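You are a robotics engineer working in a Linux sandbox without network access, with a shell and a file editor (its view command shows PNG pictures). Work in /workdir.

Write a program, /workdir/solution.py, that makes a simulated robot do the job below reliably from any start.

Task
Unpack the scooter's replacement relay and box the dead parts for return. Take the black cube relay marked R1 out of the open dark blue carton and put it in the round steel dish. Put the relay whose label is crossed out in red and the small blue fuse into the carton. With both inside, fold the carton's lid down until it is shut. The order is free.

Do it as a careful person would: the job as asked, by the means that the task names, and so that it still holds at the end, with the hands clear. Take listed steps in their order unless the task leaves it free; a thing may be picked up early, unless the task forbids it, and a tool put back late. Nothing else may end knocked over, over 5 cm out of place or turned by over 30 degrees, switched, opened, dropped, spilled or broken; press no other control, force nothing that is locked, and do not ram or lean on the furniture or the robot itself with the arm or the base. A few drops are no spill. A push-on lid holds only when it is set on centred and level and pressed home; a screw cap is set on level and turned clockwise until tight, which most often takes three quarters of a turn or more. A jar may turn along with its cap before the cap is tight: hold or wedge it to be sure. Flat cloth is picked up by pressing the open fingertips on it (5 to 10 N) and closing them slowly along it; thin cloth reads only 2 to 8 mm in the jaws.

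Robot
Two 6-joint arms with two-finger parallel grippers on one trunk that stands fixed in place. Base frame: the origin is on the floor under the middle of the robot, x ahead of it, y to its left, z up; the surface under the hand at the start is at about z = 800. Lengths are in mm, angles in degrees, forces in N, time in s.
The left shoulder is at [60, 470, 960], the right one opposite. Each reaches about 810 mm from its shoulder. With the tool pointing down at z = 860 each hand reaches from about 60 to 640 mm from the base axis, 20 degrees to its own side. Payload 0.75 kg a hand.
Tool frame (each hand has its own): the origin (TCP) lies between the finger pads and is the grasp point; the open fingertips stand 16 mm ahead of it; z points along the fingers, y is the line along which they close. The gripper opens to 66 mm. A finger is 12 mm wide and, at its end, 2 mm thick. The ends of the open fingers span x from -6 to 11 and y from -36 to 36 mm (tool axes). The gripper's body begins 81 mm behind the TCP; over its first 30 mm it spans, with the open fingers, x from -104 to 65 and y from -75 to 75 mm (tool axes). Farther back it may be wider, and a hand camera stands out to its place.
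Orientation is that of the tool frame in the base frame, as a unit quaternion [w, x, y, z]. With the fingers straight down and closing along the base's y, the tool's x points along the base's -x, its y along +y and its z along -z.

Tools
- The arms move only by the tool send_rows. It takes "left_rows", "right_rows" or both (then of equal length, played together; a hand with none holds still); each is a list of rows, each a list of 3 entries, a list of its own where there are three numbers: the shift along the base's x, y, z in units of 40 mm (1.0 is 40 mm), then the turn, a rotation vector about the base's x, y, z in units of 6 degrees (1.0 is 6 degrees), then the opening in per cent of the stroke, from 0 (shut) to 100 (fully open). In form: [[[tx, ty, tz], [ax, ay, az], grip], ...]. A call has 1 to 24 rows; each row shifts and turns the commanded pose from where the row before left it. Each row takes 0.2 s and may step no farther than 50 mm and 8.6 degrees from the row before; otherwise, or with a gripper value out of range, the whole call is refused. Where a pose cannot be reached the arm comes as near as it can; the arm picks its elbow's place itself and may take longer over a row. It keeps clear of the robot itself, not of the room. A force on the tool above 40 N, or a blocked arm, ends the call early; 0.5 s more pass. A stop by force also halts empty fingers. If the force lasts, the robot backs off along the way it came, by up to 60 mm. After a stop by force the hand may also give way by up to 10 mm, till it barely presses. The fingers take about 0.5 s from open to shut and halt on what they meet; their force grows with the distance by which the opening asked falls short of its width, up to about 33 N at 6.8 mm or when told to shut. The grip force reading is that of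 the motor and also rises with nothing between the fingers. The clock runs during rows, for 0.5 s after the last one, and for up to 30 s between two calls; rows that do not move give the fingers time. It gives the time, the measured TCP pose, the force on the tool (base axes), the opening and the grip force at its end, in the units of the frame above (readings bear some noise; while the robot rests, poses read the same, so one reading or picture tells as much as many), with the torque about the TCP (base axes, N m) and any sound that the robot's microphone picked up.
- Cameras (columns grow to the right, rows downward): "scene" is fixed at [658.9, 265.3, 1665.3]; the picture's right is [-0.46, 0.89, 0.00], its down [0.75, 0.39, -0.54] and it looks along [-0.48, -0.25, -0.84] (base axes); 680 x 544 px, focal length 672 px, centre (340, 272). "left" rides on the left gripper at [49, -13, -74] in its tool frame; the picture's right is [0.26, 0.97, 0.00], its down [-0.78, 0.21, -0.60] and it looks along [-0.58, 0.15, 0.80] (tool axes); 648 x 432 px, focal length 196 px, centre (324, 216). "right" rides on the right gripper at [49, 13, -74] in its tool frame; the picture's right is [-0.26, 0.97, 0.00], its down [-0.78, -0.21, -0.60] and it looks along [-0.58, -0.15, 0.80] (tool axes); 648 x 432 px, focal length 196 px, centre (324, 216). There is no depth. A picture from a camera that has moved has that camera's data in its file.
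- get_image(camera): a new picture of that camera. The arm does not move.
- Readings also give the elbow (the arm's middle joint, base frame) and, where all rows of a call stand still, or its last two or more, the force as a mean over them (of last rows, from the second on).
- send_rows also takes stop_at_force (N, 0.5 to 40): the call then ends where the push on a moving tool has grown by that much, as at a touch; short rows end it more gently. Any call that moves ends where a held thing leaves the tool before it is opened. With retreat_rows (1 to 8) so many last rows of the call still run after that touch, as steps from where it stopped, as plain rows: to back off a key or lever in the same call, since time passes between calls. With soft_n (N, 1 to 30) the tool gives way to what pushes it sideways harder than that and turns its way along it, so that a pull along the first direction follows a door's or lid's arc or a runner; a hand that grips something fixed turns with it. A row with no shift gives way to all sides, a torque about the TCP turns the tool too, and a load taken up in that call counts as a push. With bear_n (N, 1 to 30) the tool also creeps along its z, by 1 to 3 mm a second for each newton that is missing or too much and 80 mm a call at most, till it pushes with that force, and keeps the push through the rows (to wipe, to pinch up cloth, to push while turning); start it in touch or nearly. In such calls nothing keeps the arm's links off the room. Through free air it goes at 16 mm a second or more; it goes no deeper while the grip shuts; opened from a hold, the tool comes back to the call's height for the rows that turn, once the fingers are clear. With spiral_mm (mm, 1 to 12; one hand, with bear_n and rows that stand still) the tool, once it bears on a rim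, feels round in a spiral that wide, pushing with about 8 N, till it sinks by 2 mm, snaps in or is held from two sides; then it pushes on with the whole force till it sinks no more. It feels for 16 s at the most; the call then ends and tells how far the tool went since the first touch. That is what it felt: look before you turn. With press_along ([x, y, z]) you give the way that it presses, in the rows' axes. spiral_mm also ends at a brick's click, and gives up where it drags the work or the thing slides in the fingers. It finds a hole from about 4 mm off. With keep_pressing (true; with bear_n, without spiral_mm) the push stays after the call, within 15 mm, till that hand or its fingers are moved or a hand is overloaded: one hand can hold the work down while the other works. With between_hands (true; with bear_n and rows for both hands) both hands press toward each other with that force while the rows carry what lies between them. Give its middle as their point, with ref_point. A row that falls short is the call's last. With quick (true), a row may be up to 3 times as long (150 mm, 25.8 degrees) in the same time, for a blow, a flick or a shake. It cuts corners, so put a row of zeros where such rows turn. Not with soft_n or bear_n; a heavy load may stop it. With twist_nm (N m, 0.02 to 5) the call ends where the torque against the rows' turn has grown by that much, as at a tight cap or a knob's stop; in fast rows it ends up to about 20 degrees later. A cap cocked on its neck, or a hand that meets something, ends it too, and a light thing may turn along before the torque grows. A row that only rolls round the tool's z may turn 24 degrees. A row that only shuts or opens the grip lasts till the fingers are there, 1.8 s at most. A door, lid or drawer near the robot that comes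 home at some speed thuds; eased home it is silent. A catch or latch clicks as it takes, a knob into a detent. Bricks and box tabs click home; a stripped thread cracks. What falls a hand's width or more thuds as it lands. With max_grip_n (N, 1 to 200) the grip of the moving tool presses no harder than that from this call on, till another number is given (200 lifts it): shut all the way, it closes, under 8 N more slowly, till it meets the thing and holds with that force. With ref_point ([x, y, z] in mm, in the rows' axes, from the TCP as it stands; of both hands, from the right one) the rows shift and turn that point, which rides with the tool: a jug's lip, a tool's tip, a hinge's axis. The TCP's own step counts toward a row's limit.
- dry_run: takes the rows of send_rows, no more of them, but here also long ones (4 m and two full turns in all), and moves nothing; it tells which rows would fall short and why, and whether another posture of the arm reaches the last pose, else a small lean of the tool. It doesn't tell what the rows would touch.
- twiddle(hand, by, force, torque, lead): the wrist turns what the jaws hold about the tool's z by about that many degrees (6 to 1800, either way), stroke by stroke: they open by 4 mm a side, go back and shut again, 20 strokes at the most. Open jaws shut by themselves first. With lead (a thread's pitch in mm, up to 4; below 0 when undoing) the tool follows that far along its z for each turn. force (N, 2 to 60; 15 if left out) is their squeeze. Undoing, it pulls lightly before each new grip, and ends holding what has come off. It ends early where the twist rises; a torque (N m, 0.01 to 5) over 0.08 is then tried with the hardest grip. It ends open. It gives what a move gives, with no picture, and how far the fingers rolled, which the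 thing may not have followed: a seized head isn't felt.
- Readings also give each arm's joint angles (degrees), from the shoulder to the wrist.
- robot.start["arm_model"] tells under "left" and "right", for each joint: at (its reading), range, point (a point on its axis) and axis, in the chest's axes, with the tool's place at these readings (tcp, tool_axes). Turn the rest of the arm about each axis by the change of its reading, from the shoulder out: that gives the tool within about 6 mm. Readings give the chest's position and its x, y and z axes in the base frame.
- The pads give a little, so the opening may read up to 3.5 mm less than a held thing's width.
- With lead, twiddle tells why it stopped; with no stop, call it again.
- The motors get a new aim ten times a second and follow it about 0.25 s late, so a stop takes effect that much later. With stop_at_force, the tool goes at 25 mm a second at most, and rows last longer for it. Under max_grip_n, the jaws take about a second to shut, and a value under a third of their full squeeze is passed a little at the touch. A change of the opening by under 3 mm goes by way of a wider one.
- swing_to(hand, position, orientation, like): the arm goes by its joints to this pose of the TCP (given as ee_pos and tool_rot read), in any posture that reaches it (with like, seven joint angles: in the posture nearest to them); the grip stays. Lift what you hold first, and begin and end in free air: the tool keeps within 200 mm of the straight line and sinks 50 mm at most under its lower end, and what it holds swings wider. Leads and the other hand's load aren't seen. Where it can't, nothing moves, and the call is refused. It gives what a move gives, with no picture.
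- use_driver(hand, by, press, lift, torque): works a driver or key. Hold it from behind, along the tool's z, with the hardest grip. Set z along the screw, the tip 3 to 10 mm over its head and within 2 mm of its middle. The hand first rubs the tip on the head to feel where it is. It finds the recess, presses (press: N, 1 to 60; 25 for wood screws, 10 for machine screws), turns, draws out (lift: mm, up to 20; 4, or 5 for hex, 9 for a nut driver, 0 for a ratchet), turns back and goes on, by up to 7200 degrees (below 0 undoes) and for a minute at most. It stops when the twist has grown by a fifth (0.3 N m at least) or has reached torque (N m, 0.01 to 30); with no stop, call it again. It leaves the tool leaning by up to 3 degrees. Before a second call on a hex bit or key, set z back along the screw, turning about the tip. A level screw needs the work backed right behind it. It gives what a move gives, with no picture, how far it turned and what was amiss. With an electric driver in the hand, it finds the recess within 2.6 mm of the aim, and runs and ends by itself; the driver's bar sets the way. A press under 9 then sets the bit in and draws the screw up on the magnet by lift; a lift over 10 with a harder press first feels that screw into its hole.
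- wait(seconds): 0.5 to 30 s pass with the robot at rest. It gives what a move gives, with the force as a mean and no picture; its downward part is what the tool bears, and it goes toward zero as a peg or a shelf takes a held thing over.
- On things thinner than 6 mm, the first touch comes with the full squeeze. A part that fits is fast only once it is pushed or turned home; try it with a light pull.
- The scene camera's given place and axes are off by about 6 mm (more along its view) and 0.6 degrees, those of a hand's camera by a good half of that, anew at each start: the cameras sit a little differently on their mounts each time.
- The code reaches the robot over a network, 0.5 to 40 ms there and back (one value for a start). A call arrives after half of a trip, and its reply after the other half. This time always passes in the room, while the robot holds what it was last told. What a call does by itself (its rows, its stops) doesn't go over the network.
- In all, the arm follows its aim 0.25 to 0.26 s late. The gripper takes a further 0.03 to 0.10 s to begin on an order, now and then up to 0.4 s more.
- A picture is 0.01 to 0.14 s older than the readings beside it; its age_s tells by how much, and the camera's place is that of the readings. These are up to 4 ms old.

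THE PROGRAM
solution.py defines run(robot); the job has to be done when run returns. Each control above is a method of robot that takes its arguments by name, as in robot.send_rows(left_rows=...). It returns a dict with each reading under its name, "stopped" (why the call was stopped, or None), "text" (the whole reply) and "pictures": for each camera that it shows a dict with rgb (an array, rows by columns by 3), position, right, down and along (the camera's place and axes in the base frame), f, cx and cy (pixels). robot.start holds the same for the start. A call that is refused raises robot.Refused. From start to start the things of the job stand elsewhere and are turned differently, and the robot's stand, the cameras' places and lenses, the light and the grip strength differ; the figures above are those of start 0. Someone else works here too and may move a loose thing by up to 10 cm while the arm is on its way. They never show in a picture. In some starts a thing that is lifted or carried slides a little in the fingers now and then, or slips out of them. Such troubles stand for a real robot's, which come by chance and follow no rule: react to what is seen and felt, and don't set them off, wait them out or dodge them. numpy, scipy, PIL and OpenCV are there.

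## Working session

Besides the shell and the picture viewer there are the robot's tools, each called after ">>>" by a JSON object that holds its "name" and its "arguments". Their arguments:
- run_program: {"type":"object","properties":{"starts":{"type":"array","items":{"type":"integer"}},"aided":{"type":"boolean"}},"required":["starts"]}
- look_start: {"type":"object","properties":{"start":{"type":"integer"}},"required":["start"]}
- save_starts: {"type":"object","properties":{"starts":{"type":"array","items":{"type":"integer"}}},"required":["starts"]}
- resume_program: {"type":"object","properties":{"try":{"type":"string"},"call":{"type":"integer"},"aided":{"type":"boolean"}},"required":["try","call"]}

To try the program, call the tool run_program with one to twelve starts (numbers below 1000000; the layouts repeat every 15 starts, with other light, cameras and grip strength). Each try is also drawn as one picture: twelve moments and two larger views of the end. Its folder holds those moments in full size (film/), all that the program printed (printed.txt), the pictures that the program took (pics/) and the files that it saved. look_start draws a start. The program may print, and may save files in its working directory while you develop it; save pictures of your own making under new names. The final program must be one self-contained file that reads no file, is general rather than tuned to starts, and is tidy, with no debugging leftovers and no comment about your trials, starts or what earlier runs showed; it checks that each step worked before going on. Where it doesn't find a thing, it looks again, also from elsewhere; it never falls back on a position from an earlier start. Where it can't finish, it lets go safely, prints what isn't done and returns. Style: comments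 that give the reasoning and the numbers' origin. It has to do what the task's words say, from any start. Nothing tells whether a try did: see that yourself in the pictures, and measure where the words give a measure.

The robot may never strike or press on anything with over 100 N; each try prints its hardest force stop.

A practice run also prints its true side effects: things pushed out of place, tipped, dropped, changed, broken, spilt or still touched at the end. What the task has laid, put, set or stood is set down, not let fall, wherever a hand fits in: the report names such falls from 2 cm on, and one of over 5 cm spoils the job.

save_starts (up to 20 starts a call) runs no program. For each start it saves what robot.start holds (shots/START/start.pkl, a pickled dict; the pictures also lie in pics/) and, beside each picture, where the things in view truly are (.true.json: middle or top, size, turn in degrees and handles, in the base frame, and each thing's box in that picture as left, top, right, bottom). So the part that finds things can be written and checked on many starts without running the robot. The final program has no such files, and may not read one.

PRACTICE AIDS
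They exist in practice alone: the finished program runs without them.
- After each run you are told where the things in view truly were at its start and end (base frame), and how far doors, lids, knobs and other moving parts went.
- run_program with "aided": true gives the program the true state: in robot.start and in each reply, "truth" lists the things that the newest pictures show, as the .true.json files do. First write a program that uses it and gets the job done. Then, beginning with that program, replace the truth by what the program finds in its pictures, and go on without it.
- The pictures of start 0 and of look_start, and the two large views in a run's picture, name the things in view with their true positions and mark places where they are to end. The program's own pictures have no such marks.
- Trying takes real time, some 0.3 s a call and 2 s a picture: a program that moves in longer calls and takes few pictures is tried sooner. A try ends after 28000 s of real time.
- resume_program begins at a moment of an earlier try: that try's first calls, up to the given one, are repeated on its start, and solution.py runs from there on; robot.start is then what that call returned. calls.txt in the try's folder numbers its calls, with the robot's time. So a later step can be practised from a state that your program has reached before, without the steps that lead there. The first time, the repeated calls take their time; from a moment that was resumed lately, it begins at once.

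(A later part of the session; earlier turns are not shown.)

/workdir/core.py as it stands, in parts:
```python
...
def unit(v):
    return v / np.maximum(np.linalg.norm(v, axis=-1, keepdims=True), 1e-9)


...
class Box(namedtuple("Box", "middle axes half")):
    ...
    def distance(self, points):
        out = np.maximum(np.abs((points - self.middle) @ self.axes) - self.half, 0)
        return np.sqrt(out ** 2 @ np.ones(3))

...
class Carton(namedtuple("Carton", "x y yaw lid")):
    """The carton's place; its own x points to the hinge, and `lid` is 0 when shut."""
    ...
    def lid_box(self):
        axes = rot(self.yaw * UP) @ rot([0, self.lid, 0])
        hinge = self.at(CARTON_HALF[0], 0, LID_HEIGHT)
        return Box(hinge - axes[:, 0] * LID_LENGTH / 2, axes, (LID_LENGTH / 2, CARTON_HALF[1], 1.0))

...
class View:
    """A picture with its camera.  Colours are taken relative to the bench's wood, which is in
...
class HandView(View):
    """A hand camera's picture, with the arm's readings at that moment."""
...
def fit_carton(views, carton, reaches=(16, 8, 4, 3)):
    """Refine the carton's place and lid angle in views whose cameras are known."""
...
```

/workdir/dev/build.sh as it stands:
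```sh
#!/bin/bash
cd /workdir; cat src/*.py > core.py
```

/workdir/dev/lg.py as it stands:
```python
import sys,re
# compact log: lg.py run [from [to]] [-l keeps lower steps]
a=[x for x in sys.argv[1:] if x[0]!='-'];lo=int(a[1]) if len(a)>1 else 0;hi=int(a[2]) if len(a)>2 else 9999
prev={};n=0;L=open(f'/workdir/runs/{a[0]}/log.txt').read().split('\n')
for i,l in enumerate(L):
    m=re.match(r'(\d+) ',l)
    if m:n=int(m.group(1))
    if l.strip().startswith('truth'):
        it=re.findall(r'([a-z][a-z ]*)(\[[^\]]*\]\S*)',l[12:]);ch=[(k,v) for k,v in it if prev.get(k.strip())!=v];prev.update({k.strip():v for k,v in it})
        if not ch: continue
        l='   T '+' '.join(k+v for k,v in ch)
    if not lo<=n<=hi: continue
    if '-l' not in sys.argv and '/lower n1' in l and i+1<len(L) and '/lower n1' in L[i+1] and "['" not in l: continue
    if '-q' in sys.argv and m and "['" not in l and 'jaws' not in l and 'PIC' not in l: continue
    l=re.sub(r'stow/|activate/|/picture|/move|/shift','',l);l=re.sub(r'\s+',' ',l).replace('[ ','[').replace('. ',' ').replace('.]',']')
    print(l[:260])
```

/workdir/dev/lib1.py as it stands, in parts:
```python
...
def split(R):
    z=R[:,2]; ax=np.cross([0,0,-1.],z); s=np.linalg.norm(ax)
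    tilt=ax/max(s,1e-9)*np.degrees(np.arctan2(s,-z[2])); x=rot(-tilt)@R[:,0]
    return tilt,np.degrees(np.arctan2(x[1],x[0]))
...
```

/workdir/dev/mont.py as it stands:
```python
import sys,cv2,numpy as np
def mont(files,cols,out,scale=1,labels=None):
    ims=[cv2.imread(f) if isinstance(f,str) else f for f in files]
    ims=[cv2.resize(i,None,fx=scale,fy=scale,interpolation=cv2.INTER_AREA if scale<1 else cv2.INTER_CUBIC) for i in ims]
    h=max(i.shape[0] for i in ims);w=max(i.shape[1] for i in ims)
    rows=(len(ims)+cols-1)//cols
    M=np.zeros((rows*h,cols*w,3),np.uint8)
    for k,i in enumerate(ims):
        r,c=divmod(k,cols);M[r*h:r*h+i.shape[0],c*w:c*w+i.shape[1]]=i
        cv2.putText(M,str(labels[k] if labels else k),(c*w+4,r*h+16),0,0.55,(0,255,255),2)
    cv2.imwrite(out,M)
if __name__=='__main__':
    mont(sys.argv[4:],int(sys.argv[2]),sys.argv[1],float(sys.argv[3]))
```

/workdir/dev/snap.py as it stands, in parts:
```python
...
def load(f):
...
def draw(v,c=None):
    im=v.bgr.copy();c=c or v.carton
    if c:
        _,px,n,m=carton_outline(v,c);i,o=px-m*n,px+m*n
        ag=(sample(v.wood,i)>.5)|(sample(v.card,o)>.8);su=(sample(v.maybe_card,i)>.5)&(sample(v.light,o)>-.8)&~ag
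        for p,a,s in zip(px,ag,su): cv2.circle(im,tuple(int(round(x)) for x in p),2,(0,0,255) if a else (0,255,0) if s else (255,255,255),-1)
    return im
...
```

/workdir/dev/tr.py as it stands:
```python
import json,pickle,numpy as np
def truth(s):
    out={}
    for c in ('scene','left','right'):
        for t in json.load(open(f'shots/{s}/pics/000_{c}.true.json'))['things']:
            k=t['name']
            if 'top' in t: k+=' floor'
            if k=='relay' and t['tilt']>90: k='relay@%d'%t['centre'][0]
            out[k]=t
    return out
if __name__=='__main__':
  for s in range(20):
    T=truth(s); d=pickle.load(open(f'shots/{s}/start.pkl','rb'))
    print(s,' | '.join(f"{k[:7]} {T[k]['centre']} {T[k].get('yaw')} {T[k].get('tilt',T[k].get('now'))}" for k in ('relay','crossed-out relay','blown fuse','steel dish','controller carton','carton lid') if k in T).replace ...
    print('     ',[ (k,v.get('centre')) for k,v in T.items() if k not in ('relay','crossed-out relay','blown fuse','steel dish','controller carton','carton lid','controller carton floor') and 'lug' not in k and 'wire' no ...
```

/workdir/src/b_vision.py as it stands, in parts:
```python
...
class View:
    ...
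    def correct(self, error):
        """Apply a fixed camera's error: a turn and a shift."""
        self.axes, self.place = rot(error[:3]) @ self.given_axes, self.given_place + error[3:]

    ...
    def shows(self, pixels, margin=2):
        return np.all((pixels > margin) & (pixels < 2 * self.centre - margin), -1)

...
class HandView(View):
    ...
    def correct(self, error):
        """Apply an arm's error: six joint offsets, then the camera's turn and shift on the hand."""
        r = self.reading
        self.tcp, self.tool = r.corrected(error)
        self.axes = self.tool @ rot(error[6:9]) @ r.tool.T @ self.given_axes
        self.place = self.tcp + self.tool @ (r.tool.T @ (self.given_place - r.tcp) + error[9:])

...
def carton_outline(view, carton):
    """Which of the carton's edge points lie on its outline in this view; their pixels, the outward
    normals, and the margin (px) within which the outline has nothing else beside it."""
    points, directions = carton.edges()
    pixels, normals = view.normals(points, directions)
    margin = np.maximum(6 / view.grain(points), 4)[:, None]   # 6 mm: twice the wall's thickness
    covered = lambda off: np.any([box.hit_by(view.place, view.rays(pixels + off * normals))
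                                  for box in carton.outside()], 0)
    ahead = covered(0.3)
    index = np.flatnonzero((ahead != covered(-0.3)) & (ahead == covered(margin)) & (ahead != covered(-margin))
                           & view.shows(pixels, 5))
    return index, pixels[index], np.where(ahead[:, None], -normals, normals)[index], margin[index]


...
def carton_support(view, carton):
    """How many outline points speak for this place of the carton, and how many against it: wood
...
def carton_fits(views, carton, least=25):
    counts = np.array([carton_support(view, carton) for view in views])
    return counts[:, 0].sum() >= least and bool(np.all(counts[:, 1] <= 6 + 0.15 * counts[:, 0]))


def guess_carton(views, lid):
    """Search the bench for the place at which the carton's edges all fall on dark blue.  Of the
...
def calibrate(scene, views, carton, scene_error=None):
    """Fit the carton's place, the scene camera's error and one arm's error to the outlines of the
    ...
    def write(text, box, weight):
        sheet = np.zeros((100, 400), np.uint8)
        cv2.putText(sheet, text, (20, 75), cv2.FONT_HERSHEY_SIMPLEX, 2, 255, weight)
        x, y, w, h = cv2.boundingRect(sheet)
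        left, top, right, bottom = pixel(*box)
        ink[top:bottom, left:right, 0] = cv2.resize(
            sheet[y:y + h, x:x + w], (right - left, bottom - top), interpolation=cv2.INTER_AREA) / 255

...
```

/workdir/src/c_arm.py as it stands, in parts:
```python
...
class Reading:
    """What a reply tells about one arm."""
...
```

```bash
cd /workdir && python3 dev/lg.py 014_start734 0 9 | cut -c1-220; python3 dev/lg.py 014_start104 195 260 | cut -c1-200; python3 dev/lg.py 014_start516 -q | grep -E "PIC|  T|^ T" | cut -c1-160; cd dev; python3 - <<'EOF'
from snap import *
d=pickle.load(open('/workdir/runs/014_start734/start.pkl','rb'))
c=Carton(390,0,0,95)
vs=[View(d['pictures']['scene']),HandView(d['pictures']['left'],Reading(d,'left',d['arm_model']['left']))]
for v,k in zip(vs,('scene','left')): v.bgr=np.ascontiguousarray(d['pictures'][k]['rgb'][...,::-1])
fs=sorted(glob.glob('/workdir/runs/014_start734/snap*'))[:2];print(fs)
vs+=[load(f) for f in fs]
mont([draw(v,c) for v in vs],2,'m1.png',1.0,['s0','l0','a','b'])
EOF
```

```text
1 t3 l park/travel n12 d[-51.9 206.9 -58.8] p[220.3 306.8 1074.8] h90 F[7.8, -9.8, 5.6] w65.9 g0.1 r392 
2 t6 r park/travel n12 d[-48.5 -200.3 -59.1] p[219.3 -307.4 1073.8] h-90 F[8.4, 9.2, 8.5] w65.9 g0.0 r391 
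3 PIC left calibrate
 T relay[390 0 824]-90.0/0 steel d[403 170 812]13.0/0 crossed[509 -223 820]-39.0/0 blown f[347 -180 802]-90.0/87 control[390 0 836]-90.0/0 carton [472 0 949]95.0/
4 PIC scene calibrate/scene
 calib left [0 0 0 0 0 0 0 0 0 0 0 0] [0 0 0 0 0 0] [388.5 5 0.2 95.7]
Setback: the pictures of the carton don't agree.
5 PIC scene find/survey/scene
Setback: the carton is not where it was.
6 PIC scene find/survey/scene
Setback: the carton is not where it was.
7 PIC scene find/survey/scene
Setback: the carton is not where it was.
8 PIC scene find/survey/scene
Setback: the carton is not where it was.
9 PIC scene find/survey/scene
Setback: the carton is not where it was.
195 t181 r shut_lid/park/travel n17 d[-167.5 -325.2 124.1] p[233.2 -310.2 1101.6] h-90 F[7.7, 9.5, 7.5] w45.9 g0.1 r412 
196 t182 r shut_lid/park/travel n2 d[-13.2 0.2 -31.6] p[218.7 -314.9 1069.5] h-90 F[8.8, 8.9, 7.6] w45.9 g0.1 r382 
197 t188 l shut_lid/travel n24 d[186.9 -75 -42.8] p[391.4 235.2 1020.7] h-111 F[-13.2, 6.4, -4.7] w0.0 g24.0 r439 
198 t191 l shut_lid/travel n16 d[124.6 -50 -28.5] p[499.4 185.8 988.5] h-12 F[-19.6, 6.2, -3.5] w0.0 g23.5 r507 ['left hand out of reach, approached as far as the arm can: row 15 (row 15: joint 6 at i
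199 t192 l shut_lid/travel n4 d[29.7 0.3 12 ] p[505.5 184.9 990.3] h-10 F[6.4, -1.7, 5.7] w0.0 g23.6 r507 ['left hand out of reach, approached as far as the arm can: row 1 (row 1: joint 6 at its end (
200 t192 l shut_lid/travel n3 d[23.5 1.2 10.1] p[509.6 185.1 988.1] h-8 F[10.3, -4.5, 3.7] w0.0 g23.6 r503 ['left hand out of reach, approached as far as the arm can: row 1 (row 1: joint 6 at its end 
201 t193 l shut_lid/travel n3 d[19.4 1 12.4] p[511.7 185.2 986.4] h-7 F[11.3, -3.5, 4.7] w0.0 g23.4 r501 ['left hand out of reach, approached as far as the arm can: row 1 (row 1: joint 6 at its end (1
202 t194 l shut_lid/travel n3 d[17.3 0.9 14.1] p[513.4 185.9 985.7] h-6 F[12.8, -3.9, 2.9] w0.0 g23.8 r500 ['left hand out of reach, approached as far as the arm can: row 1 (row 1: joint 6 at its end 
203 t195 l shut_lid/travel n2 d[15.7 0.2 14.8] p[516.3 185.9 983.6] h-4 F[16.0, -5.5, 2.7] w0.0 g23.2 r498 ['left hand out of reach, approached as far as the arm can: row 1 (row 1: joint 6 at its end 
204 PIC scene shut_lid/scene
205 t196 l shut_lid n2 d[12.8 0.3 16.8] p[517.9 186.9 982.7] h-3 F[17.5, -6.1, 1.2] w0.0 g23.5 r496 ['left hand out of reach, approached as far as the arm can: row 1 (row 1: joint 6 at its end (1 is a
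206 t196 l shut_lid n2 d[11.1 -0.8 17.8] p[518.6 187.6 981 ] h-2 F[20.4, -6.0, 0.4] w0.0 g23.4 r495 ['left hand out of reach, approached as far as the arm can: row 1 (row 1: joint 6 at its end (1 is a
207 t197 l shut_lid n2 d[10.5 -1.5 19.4] p[520.2 187.7 982.4] h-2 F[21.7, -5.8, 0.3] w0.0 g23.4 r494 ['left hand out of reach, approached as far as the arm can: row 1 (row 1: joint 6 at its end (1 is 
208 t198 l shut_lid n2 d[8.8 -1.6 18.1] p[520.3 187.9 982.3] h-1 F[13.8, -3.8, -2.4] w0.0 g23.8 r494 ['left hand out of reach, approached as far as the arm can: row 1 (row 1: joint 6 at its end (1 is 
209 t198 l shut_lid n2 d[8.7 -1.7 18.2] p[521.5 188.4 983.3] h-1 F[19.3, -6.2, -0.1] w0.0 g23.7 r493 ['left hand out of reach, approached as far as the arm can: row 1 (row 1: joint 6 at its end (1 is 
210 t199 l shut_lid n1 d[7.5 -2.2 17.1] p[522.5 188.9 985.3] h-0 F[20.1, -6.0, 0.2] w0.0 g23.9 r492 ['left hand out of reach, approached as far as the arm can: row 1 (row 1: joint 6 at its end (1 is a
Setback: the left arm does not get there.
211 t200 l shut_lid/travel n1 d[6.5 -2.8 15.1] p[522.4 189 985.4] h-0 F[10.1, -4.2, -4.3] w0.0 g23.9 r492 ['left hand out of reach, approached as far as the arm can: row 1 (row 1: joint 6 at its end (
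212 t201 l shut_lid/travel n1 d[6.6 -2.9 15.1] p[523.1 188.4 988 ] h0 F[20.9, -6.1, -0.5] w0.0 g24.0 r491 ['left hand out of reach, approached as far as the arm can: row 1 (row 1: joint 6 at its end (
213 t201 l shut_lid/travel n1 d[5.9 -2.2 12.5] p[523.2 188.5 988 ] h0 F[12.2, -3.9, -2.6] w0.0 g23.7 r491 ['left hand out of reach, approached as far as the arm can: row 1 (row 1: joint 6 at its end (
214 t202 l shut_lid/travel n1 d[5.9 -2.4 12.4] p[523.2 188.6 988.3] h0 F[12.3, -3.3, -2.8] w0.0 g24.4 r491 ['left hand out of reach, approached as far as the arm can: row 1 (row 1: joint 6 at its end 
215 t203 l shut_lid/travel n1 d[5.9 -2.5 12.2] p[524 189.1 989.7] h1 F[17.7, -5.8, -3.3] w0.0 g23.3 r490 ['left hand out of reach, approached as far as the arm can: row 1 (row 1: joint 6 at its end (1
216 t204 l shut_lid/travel n1 d[5 -3 10.8] p[523.9 189.3 989.7] h1 F[4.9, -2.8, -4.7] w0.0 g23.6 r490 ['left hand out of reach, approached as far as the arm can: row 1 (row 1: joint 6 at its end (1 is
217 PIC scene shut_lid/scene
218 t204 l shut_lid n1 d[5.1 -3.2 10.8] p[524 189.4 989.9] h1 F[11.1, -3.1, -3.4] w0.0 g23.4 r490 ['left hand out of reach, approached as far as the arm can: row 1 (row 1: joint 6 at its end (1 is at 
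219 t205 l shut_lid n1 d[5 -3.3 10.6] p[524.5 189.4 990.7] h1 F[21.0, -5.9, 0.0] w0.0 g23.7 r490 ['left hand out of reach, approached as far as the arm can: row 1 (row 1: joint 6 at its end (1 is at t
220 t206 l shut_lid n1 d[4.5 -3.3 9.8] p[524.5 189.5 990.8] h1 F[19.9, -6.0, -0.6] w0.0 g23.7 r490 ['left hand out of reach, approached as far as the arm can: row 1 (row 1: joint 6 at its end (1 is at
221 t207 l shut_lid n1 d[4.5 -3.4 9.7] p[525.1 190.2 991.1] h2 F[10.5, -4.1, -4.1] w0.0 g24.4 r490 ['left hand out of reach, approached as far as the arm can: row 1 (row 1: joint 6 at its end (1 is at
222 t207 l shut_lid n1 d[3.9 -4.1 9.4] p[525.3 190.2 991.8] h2 F[20.5, -5.5, 0.1] w0.0 g23.7 r490 ['left hand out of reach, approached as far as the arm can: row 1 (row 1: joint 6 at its end (1 is at 
223 t208 l shut_lid n1 d[3.7 -4 8.7] p[525.4 190.3 991.8] h2 F[20.3, -5.3, -0.5] w0.0 g24.0 r490 ['left hand out of reach, approached as far as the arm can: row 1 (row 1: joint 6 at its end (1 is at t
224 t213 l shut_lid n24 d[2.1 -63.5 4.6] p[527.8 135.5 1009.8] h168 F[-19.2, 9.2, -5.7] w0.0 g23.6 r555 
225 t218 l shut_lid n21 d[1.8 -55.6 4.1] p[529.9 76.3 1004.7] h4 F[5.0, -3.5, 0.2] w0.0 g23.4 r539 
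226 t219 l shut_lid n1 d[-0.7 -5.2 -4.2] p[527.1 72.4 1010.8] h3 F[-21.9, 11.8, -5.5] w0.0 g23.9 r542 
227 t220 l shut_lid n1 d[2.1 -1.3 -10.4] p[528.6 70.1 1000.4] h3 F[-21.5, 12.0, -3.8] w0.0 g23.8 r544 
228 t221 l shut_lid n7 d[-54.7 1 9.6] p[477.9 69.8 995 ] h3 F[21.4, -11.5, 2.0] w0.0 g23.6 r507 
229 t223 l shut_lid n5 d[-34.4 1.2 16.9] p[445.2 69.7 1013.6] h3 F[18.9, -10.4, 1.4] w0.0 g23.9 r483 
230 t224 l shut_lid n5 d[-31.8 1.3 -7.1] p[411.7 70.8 1010.3] h2 F[17.3, -11.0, 0.5] w0.0 g23.6 r457 
231 t226 l shut_lid n4 d[-26 0.1 -16.2] p[385.5 71.9 996.2] h3 F[16.1, -10.4, 0.2] w0.0 g23.8 r432 
232 t227 l shut_lid n4 d[-23.8 -1 -21 ] p[359.9 70.1 977 ] h3 F[14.3, -10.9, -0.5] w0.0 g23.9 r407 
233 t228 l shut_lid n4 d[-16.9 0.8 -25.9] p[342.4 70.3 956.4] h3 F[12.3, -9.6, -1.2] w0.0 g24.3 r389 
234 t234 l shut_lid n24 d[-6.1 0.3 -17.3] p[333.7 74.2 948.5] h-177 F[-6.4, 4.1, 1.2] w0.0 g24.4 r406 
235 t239 l shut_lid n22 d[-5.6 0.3 -15.8] p[325.9 69.3 923.5] h3 F[10.6, -8.5, -6.7] w0.0 g23.6 r368 
244 t245 l shut_lid/lower n1 d[0 0 -2.5] p[325.6 69.5 891.7] h3 F[0.3, 1.1, 10.2] w0.0 g23.6 r359 
245 t246 l shut_lid/lower n1 d[0 0 12.4] p[324.9 71.7 891.7] h4 F[-2.6, -1.0, 0.9] w0.0 g23.1 r360 
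246 t247 l shut_lid/rise n3 d[0 0 53.3] p[321.9 76.9 899.8] h3 F[1.2, -3.3, -7.4] w0.0 g23.8 r363 ['left hand out of reach, approached as far as the arm can: row 2 (row 2: joint 6 at its end (1 is at 
247 t248 l shut_lid/rise n3 d[0 0 45.2] p[322.8 76.2 907.2] h3 F[2.6, -4.8, -9.0] w0.0 g23.6 r363 ['left hand out of reach, approached as far as the arm can: row 1 (row 1: joint 6 at its end (1 is at 
248 t249 l shut_lid/rise n2 d[0 0 37.8] p[323 77.4 914.1] h3 F[2.3, -5.0, -9.1] w0.0 g23.8 r363 ['left hand out of reach, approached as far as the arm can: row 1 (row 1: joint 6 at its end (1 is at th
249 t249 l shut_lid/rise n2 d[0 0 30.9] p[323.7 78.4 920 ] h3 F[3.6, -6.6, -6.9] w0.0 g23.4 r363 ['left hand out of reach, approached as far as the arm can: row 1 (row 1: joint 6 at its end (1 is at t
250 t250 l shut_lid/rise n1 d[0 0 25] p[324.4 77.9 928.8] h3 F[8.5, -11.5, -5.0] w0.0 g23.9 r363 ['left hand out of reach, approached as far as the arm can: row 1 (row 1: joint 6 at its end (1 is at t
251 t251 l shut_lid/park/travel/rise n1 d[0 0 16.2] p[324.5 79.5 934 ] h3 F[3.0, -5.4, -7.3] w66.0 g0.1 r363 ['left hand out of reach, approached as far as the arm can: row 1 (row 1: joint 6 at its en
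252 t252 l shut_lid/park/travel/rise n1 d[0 0 11] p[324.6 79.7 937 ] h3 F[1.7, -5.0, -7.6] w66.0 g0.0 r363 ['left hand out of reach, approached as far as the arm can: row 1 (row 1: joint 6 at its end 
253 t257 l shut_lid/park/travel n24 d[-62.8 138.2 79.8] p[275.1 231.4 1022.5] h-161 F[0.6, 0.7, -10.2] w66.0 g0.2 r397 
254 t261 l shut_lid/park/travel n16 d[-41.8 92.1 53.2] p[240 322.7 1088.2] h93 F[7.3, -6.2, 0.9] w66.0 g0.0 r408 
255 t262 l shut_lid/park/travel n2 d[-20 -12.7 -18.2] p[218.1 312.3 1071.7] h89 F[7.6, -10.1, 8.3] w66.0 g0.0 r384 
256 PIC left shut_lid
 T crossed[396 19 824]29.0/0 blown f[379 -22 806]-90.0/87 control[388 5 836]-91.0/0 carton [388 5 874]-0.0/
The lid is shut.
calls 256 pics 30 cpu 23

3 PIC left calibrate
 T relay[340 0 824]-90.0/0 steel d[411 191 812]99.0/0 crossed[361 -284 820]-76.0/0 blown f[297 -180 802]-90.0/87 control[340 0 836]-90.0/0 carton [422 0 949]95.
4 PIC scene calibrate/scene
6 PIC left calibrate
8 PIC left calibrate
10 PIC left calibrate
12 PIC left pick/see/look
20 PIC left pick/see/look
35 PIC scene put/scene
 T relay[340 1 934]-90.0/3
39 PIC left put/look
 T relay[403 194 920]-90.0/3
40 PIC scene put/look/track_carton/scene
 T relay[403 193 920]-90.0/3
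63 PIC left put/look
 T relay[409 193 824]-90.0/0 steel d[408 193 812]99.0/0
64 PIC scene put/look/track_carton/scene
67 PIC right calibrate
68 PIC scene calibrate/scene
70 PIC right calibrate
72 PIC right calibrate
74 PIC right calibrate
76 PIC right pick/see/look
87 PIC right pick/see/look
102 PIC scene put/scene
 T blown f[301 -183 919]-85.0/84
104 PIC right put/look
 T blown f[336 -12 929]-75.0/87
128 PIC right put/look
 T blown f[333 -10 806]-69.0/87 control[337 5 836]-90.0/0 carton [419 4 949]95.2/
132 PIC right pick/see/look
133 PIC scene pick/see/look/track_carton/scene
141 PIC right pick/see/look
156 PIC scene put/scene
 T crossed[356 -289 930]-77.0/2
159 PIC right put/look
 T crossed[340 24 921]-60.0/1
182 PIC right put/look
 T crossed[344 29 824]-60.0/0 control[338 5 836]-90.0/0
186 PIC scene shut_lid/scene
211 PIC right shut_lid
 T crossed[343 27 824]-60.0/0 blown f[332 -12 806]-68.0/87 control[336 2 836]-90.0/0 carton [336 2 874]-0.0/
['/workdir/runs/014_start734/snap_003_left.pkl', '/workdir/runs/014_start734/snap_004_scene.pkl']
```

View /workdir/dev/m1.png

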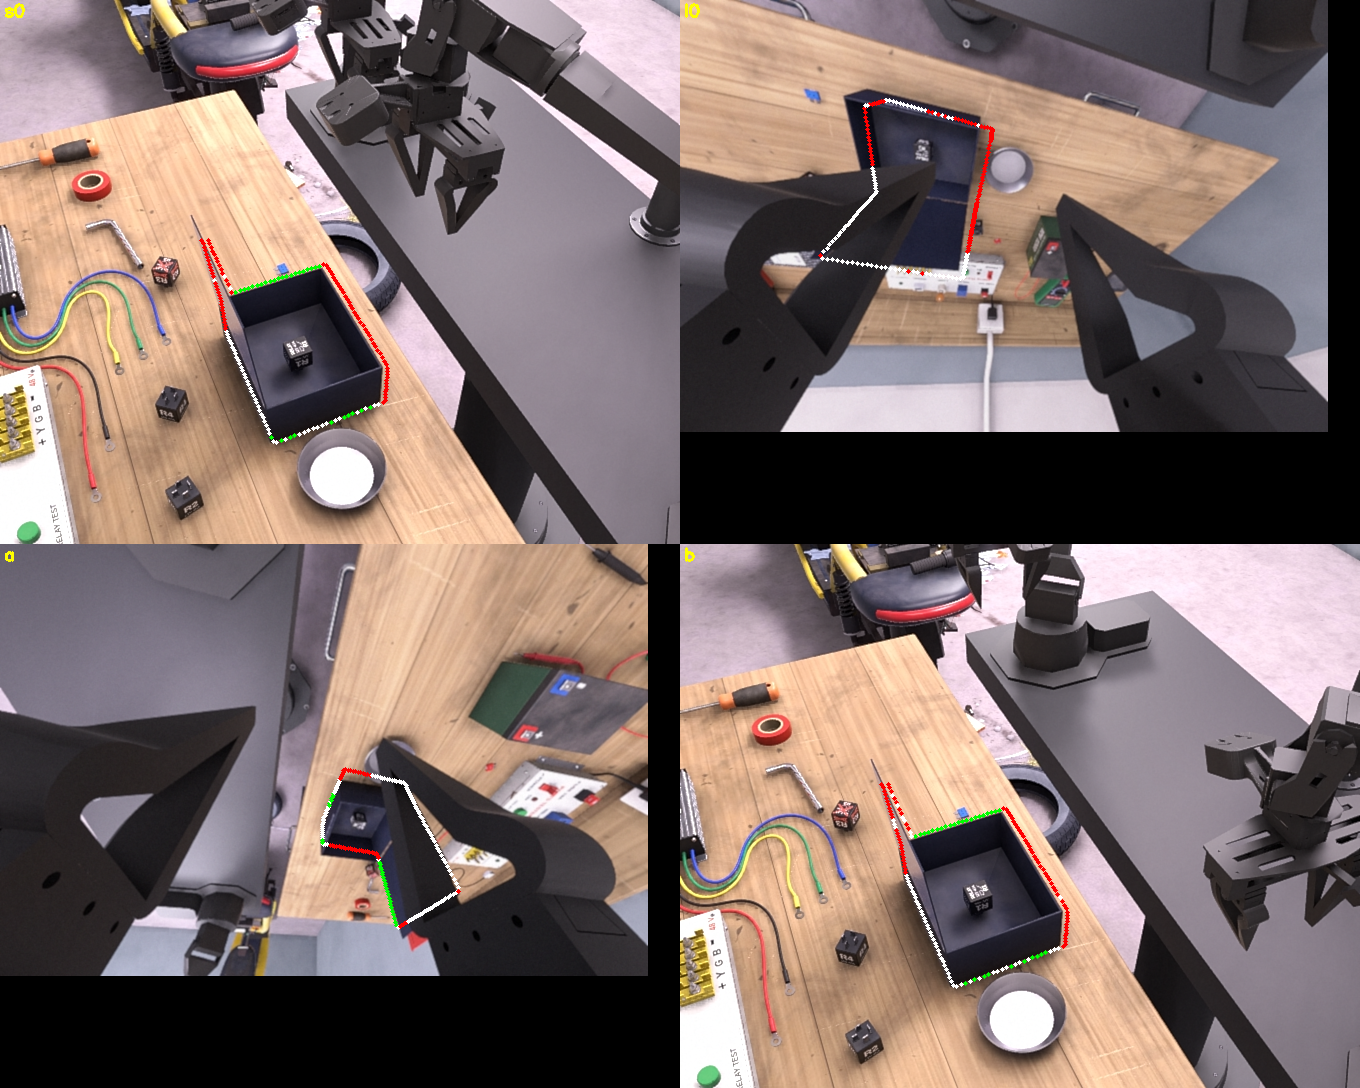

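```bash
cd /workdir && python3 - <<'EOF'
p='src/b_vision.py';s=open(p).read()
s=s.replace('''    ahead = covered(0.3)
    index = np.flatnonzero((ahead != covered(-0.3)) & (ahead == covered(margin)) & (ahead != covered(-margin))
                           & view.shows(pixels, 5))''','''    ahead, lid = covered(0.3), carton.lid_box()
    # Seen edge-on, the lid is a sliver whose two sides can't be told apart.
    sliver = (lid.distance(points) < 0.1) & (np.abs(unit(points - view.place) @ lid.axes[:, 2]) < 0.15)
    index = np.flatnonzero((ahead != covered(-0.3)) & (ahead == covered(margin)) & (ahead != covered(-margin))
                           & view.shows(pixels, 5) & ~sliver)''')
open(p,'w').write(s)
EOF
bash dev/build.sh; cat dev/t_shots.py; cd dev; cat > t_cal.py <<'EOF'
# replay the calibration stages of runs offline
from snap import *
import sys,os
def stages(run):
    fs=sorted(glob.glob(f'/workdir/runs/{run}/snap_*'));V=[]
    for f in fs:
        d=pickle.load(open(f,'rb'))
        if 'calibrate' in d['where']: V.append(load(f))
    groups=[]
    for i,v in enumerate(V):
        if i+1<len(V) and V[i+1].cam=='scene': groups.append([])
        groups[-1].append(v)
    return groups
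if __name__=='__main__':
  for run in sys.argv[1:]:
    d=pickle.load(open(f'/workdir/runs/{run}/start.pkl','rb'));known=None;used=set();c=None
    for g in stages(run):
        side=g[0].cam;sv=[] if side in used else [HandView(d['pictures'][side],Reading(d,side,d['arm_model'][side]))];used.add(side)
        scene=g[1];views=sv+[g[0]]
        for v in views+g[2:]: v.correct(np.zeros(12))
        scene.correct(np.zeros(6) if known is None else known)
        c0=c if c and carton_fits([scene],c) else guess_carton([scene]+views,95)
        for extra in ([],g[2:]):
            views=views+extra
            c0,se,e=calibrate(scene,views,c0,known)
            print(run,side,np.array(c0),e[:6],[carton_support(v,c0) for v in views+[scene]],carton_fits(views+[scene],c0,40*len(views)))
            for v in g[2:]: v.correct(e)
        known=se;c=c0
EOF
OMP_NUM_THREADS=1 python3 t_cal.py 014_start734 011_start0 014_start516
```

```text
import sys,time;sys.path.insert(0,'/workdir');sys.path.insert(0,'/workdir/dev')
from core import *
import pickle
from tr import truth
np.set_printoptions(precision=1,suppress=True,linewidth=200)
def one(s):
    d=pickle.load(open(f'shots/{s}/start.pkl','rb'));T=truth(s)
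    sc=View(d['pictures']['scene']);H=[HandView(d['pictures'][k],Reading(d,k,d['arm_model'][k])) for k in('left','right')]
    t=time.time();c=guess_carton([sc]+H,95);g=np.array(c)
    c,se,er=calibrate(sc,H[:1],c);tc=T['controller carton']['centre']
    o=f"{s:2} guess{g[:3]-[*tc[:2],0]} cal{np.array(c)-[*tc[:2],0,95]} {[carton_support(v,c) for v in (sc,H[0])]}"
    off=np.array(c[:2])-tc[:2]
    fl=lambda p:TABLE+4*c.holds(p)
    def show(L,n): return ' '.join(f"[{'*' if np.linalg.norm(x.foot[:2]-off-T[n]['centre'][:2])<15 else ''}{x.posture[0]}{x.score:.2f}]" for x in L[:3])
    for v in (sc,H[0]):
        di=find_dish(v);o+=f"\n      dish {(np.linalg.norm(di[0][:2]-off-T['steel dish']['centre'][:2]).round(0),di[1].round(2)) if di else None} fuse {show(find_fuse(v,fl),'blown fuse')} R3 {show(find_relay(v,DEAD_RELAY,fl),'crossed-out relay')} R1 {show(find_relay(v,NEW_RELAY,fl),'relay')}"
    return o.replace('np.float64','')+f' {time.time()-t:.0f}s'
if __name__=='__main__':
    from multiprocessing import Pool
    for o in Pool(2).imap(one,range(int(sys.argv[1]),int(sys.argv[2]))): print(o)
014_start734 left [388.2   5.1   0.2  95.8] [ 0.1  0.3 -0.6 -3.3  2.1 -2.1] [(172, 1), (66, 1), (66, 7)] True
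014_start734 left [388.    5.8   0.2  95.8] [ 0.   0.2 -0.6 -3.3  2.2 -2.1] [(173, 0), (65, 2), (65, 8)] True
011_start0 left [340.8  54.9   0.9  95.1] [-0.4 -0.5  0.3 -1.1  1.3 -5.1] [(124, 0), (71, 2), (90, 1)] True
011_start0 left [340.9  54.    0.9  95. ] [-0.3 -0.1 -0.3 -1.2  1.5 -5.1] [(126, 0), (71, 2), (67, 0), (96, 0), (67, 0), (90, 1)] True
011_start0 right [340.8  53.3   0.1  93.9] [ 0.6  0.3 -0.  -2.8  2.2  0.2] [(139, 0), (137, 2), (92, 3)] True
011_start0 right [340.5  52.9   0.3  93.6] [ 0.3  0.9 -1.4 -2.6  2.8 -0.4] [(139, 0), (114, 10), (48, 0), (106, 1), (58, 0), (92, 5)] True
011_start0 right [340.9  53.7   0.4  95. ] [-0.7  0.   0.6 -2.1  1.5 -1. ] [(128, 2), (90, 1)] True
011_start0 right [340.1  52.2  -0.3  94.4] [-0.2 -0.9  2.  -1.7  0.3  0.1] [(121, 3), (53, 0), (100, 0), (57, 0), (90, 3)] True
014_start516 left [331.5  -0.4   0.   95.5] [ 0.8 -0.1  0.  -1.5  1.5  1.8] [(115, 1), (89, 2), (71, 0)] True
014_start516 left [331.9  -0.1   0.   95.6] [ 0.8  0.2 -0.4 -1.7  1.8  2. ] [(115, 1), (87, 2), (60, 0), (104, 0), (63, 0), (71, 0)] True
014_start516 right [332.   -0.3  -0.2  97.1] [ 0.5 -0.4 -0.2 -0.6  0.9  0.7] [(94, 2), (114, 3), (72, 0)] True
014_start516 right [332.1  -0.    0.1  96.3] [ 1.  -0.  -0.7 -0.9  0.9  1.2] [(86, 2), (111, 4), (65, 0), (110, 0), (64, 0), (74, 0)] True
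```

```bash
cd /workdir/dev; cat > t_against.py <<'EOF'
from snap import *
from multiprocessing import Pool
def one(f):
    v=load(f)
    if 'calibrate' in v.d['where'] or v.carton is None: return None
    s=carton_support(v,v.carton);c=fit_carton([v],v.carton);s2=carton_support(v,c)
    if s[1]>6+.15*s[0]: return f"{f.split('/')[-2]}:{f.split('_')[-2]} {v.cam} {v.d['where']} {s} -> {s2} {np.array(c)-np.array(v.carton)}"
fs=sorted(f for p in sys.argv[1:] for f in glob.glob(f'/workdir/runs/{p}/snap_*'));print(len(fs))
for o in Pool(2).imap(one,fs):
    if o: print(o)
EOF
OMP_NUM_THREADS=1 python3 t_against.py '01[0134]*'
```

```text
803
010_start0:148 scene stow/put/look/track_carton/scene (43, 19) -> (79, 1) [-1.3 -5.4  0.8  0. ]
010_start0:171 left stow/find/survey/look/picture (12, 37) -> (67, 0) [11.3  6.4  0.9 -0.5]
010_start0:176 scene stow/find/survey/look/track_carton/scene (21, 56) -> (89, 2) [-11.3  -5.5  -0.5   0. ]
010_start0:203 left stow/find/survey/look/picture (21, 31) -> (69, 0) [11.2  5.6  0.4 -0.1]
010_start0:208 scene stow/find/survey/look/track_carton/scene (25, 53) -> (92, 2) [-11.3  -5.7  -0.5   0. ]
010_start0:210 left stow/find/survey/look/picture (20, 17) -> (17, 0) [14.7  1.8 -0.2  0. ]
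010_start0:215 left stow/find/survey/look/picture (19, 31) -> (68, 0) [10.8  5.9  0.5  0. ]
010_start0:220 scene stow/find/survey/look/track_carton/scene (23, 60) -> (90, 2) [-11.4  -5.4  -0.5   0. ]
010_start0:222 left stow/find/survey/look/picture (19, 11) -> (18, 0) [14.8  2.3 -0.1  0. ]
010_start0:227 left stow/find/survey/look/picture (21, 32) -> (68, 0) [11.   5.6  0.4 -0.2]
010_start0:232 scene stow/find/survey/look/track_carton/scene (23, 51) -> (90, 2) [-11.2  -6.   -0.6   0. ]
010_start0:239 left stow/find/survey/look/picture (22, 30) -> (69, 0) [11.1  5.7  0.3  0.1]
010_start0:244 scene stow/find/survey/look/track_carton/scene (23, 57) -> (91, 2) [-11.4  -5.8  -0.7   0. ]
010_start0:246 left stow/find/survey/look/picture (21, 14) -> (16, 0) [15.4  2.5 -0.1  0. ]
010_start0:251 left stow/find/survey/look/picture (17, 32) -> (68, 0) [10.8  6.   0.6 -0.1]
010_start0:256 scene stow/find/survey/look/track_carton/scene (24, 55) -> (90, 2) [-11.4  -5.7  -0.6   0. ]
010_start0:258 left stow/find/survey/look/picture (21, 12) -> (17, 0) [14.9  1.7 -0.1  0. ]
010_start0:263 left stow/find/survey/look/picture (21, 31) -> (68, 0) [11.2  5.7  0.4  0. ]
010_start0:268 scene stow/find/survey/look/track_carton/scene (20, 56) -> (91, 2) [-11.3  -5.2  -0.5   0. ]
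010_start0:270 left stow/find/survey/look/picture (20, 12) -> (19, 0) [14.5  2.5 -0.1  0. ]
010_start0:275 left stow/find/survey/look/picture (20, 31) -> (69, 0) [11.1  5.7  0.5 -0.2]
010_start0:280 scene stow/find/survey/look/track_carton/scene (20, 44) -> (89, 2) [-11.   -5.9  -0.5   0. ]
010_start11:138 right stow/put/look/picture (26, 21) -> (65, 0) [-1.4 -7.4  0.5  1. ]
010_start16:128 right stow/put/look/picture (0, 39) -> (38, 0) [-1.1 -9.2 -0.1  0. ]
010_start16:129 scene stow/put/look/track_carton/scene (33, 14) -> (54, 0) [ 0.6 -8.2  0.1  0. ]
010_start18:133 right stow/put/look/picture (30, 11) -> (42, 0) [-3.   3.8  0.1 11.3]
010_start5:129 scene stow/put/look/track_carton/scene (54, 37) -> (63, 1) [-0.5 -5.5  0.3 -0.1]
011_start0:148 right stow/pick/see/look/picture (47, 15) -> (34, 0) [ 2.9 -5.1 -2.3  6.5]
011_start16:122 right stow/put/look/picture (1, 40) -> (39, 0) [ -1.7 -10.2   2.5  17.6]
011_start16:147 scene stow/put/scene (77, 44) -> (77, 40) [ 1.2 -1.2 -0.8  0. ]
011_start22:145 right stow/pick/see/look/picture (12, 34) -> (12, 34) [0. 0. 0. 0.]
011_start22:150 right stow/pick/see/look/picture (7, 16) -> (7, 16) [ 0.1 -0.1  0.   0. ]
011_start22:153 right stow/pick/see/look/picture (17, 15) -> (8, 2) [-14.2   8.7  -0.1   0. ]
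011_start22:165 right stow/pick/see/look/picture (1, 21) -> (1, 0) [ 1.6  7.8 -0.4  0. ]
011_start25:134 right stow/pick/see/look/picture (2, 12) -> (2, 10) [ 0.2 -0.   0.1  0. ]
011_start8:185 scene shut_lid/scene (73, 19) -> (73, 22) [ 0.3 -0.6  0.1  0. ]
014_start104:137 right stow/pick/see/look/picture (11, 34) -> (18, 0) [ 2.4  9.9 -3.5  0. ]
014_start104:147 right stow/pick/see/look/picture (0, 32) -> (5, 0) [ 2.8  9.7 -0.9  0. ]
014_start516:132 right stow/pick/see/look/picture (0, 19) -> (17, 0) [6.8 2.3 0.5 0. ]
014_start734:005 scene stow/find/survey/scene (25, 58) -> (66, 8) [ 8.2 -1.3  0.   0. ]
014_start734:006 scene stow/find/survey/scene (26, 59) -> (64, 7) [ 8.2 -1.3  0.   0. ]
014_start734:007 scene stow/find/survey/scene (27, 59) -> (64, 8) [ 8.2 -1.3  0.   0. ]
014_start734:008 scene stow/find/survey/scene (26, 59) -> (65, 8) [ 8.2 -1.3  0.   0. ]
014_start734:009 scene stow/find/survey/scene (27, 59) -> (64, 7) [ 8.2 -1.3  0.   0. ]
014_start734:010 scene stow/find/survey/scene (27, 59) -> (65, 8) [ 8.2 -1.3  0.   0. ]
014_start734:011 scene stow/find/survey/scene (27, 59) -> (65, 7) [ 8.2 -1.3  0.   0. ]
014_start734:012 scene stow/find/survey/scene (26, 59) -> (65, 7) [ 8.2 -1.3  0.   0. ]
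014_start734:013 scene stow/find/survey/scene (26, 59) -> (64, 7) [ 8.2 -1.3  0.   0. ]
014_start734:014 scene stow/find/survey/scene (27, 59) -> (65, 7) [ 8.2 -1.3  0.   0. ]
014_start734:015 scene stow/find/survey/scene (27, 59) -> (64, 8) [ 8.2 -1.3  0.   0. ]
014_start842:148 scene stow/put/scene (51, 68) -> (138, 3) [ 1.7 -4.9 -3.3 -2.3]
```

```bash
cd /workdir/dev; OMP_NUM_THREADS=1 python3 snap.py 3 0.75 011_start22:145 011_start22:150 014_start104:137 014_start516:132 011_start16:147 011_start8:185 011_start16:122 014_start842:148 011_start0:148
```

```text
(no output)
```

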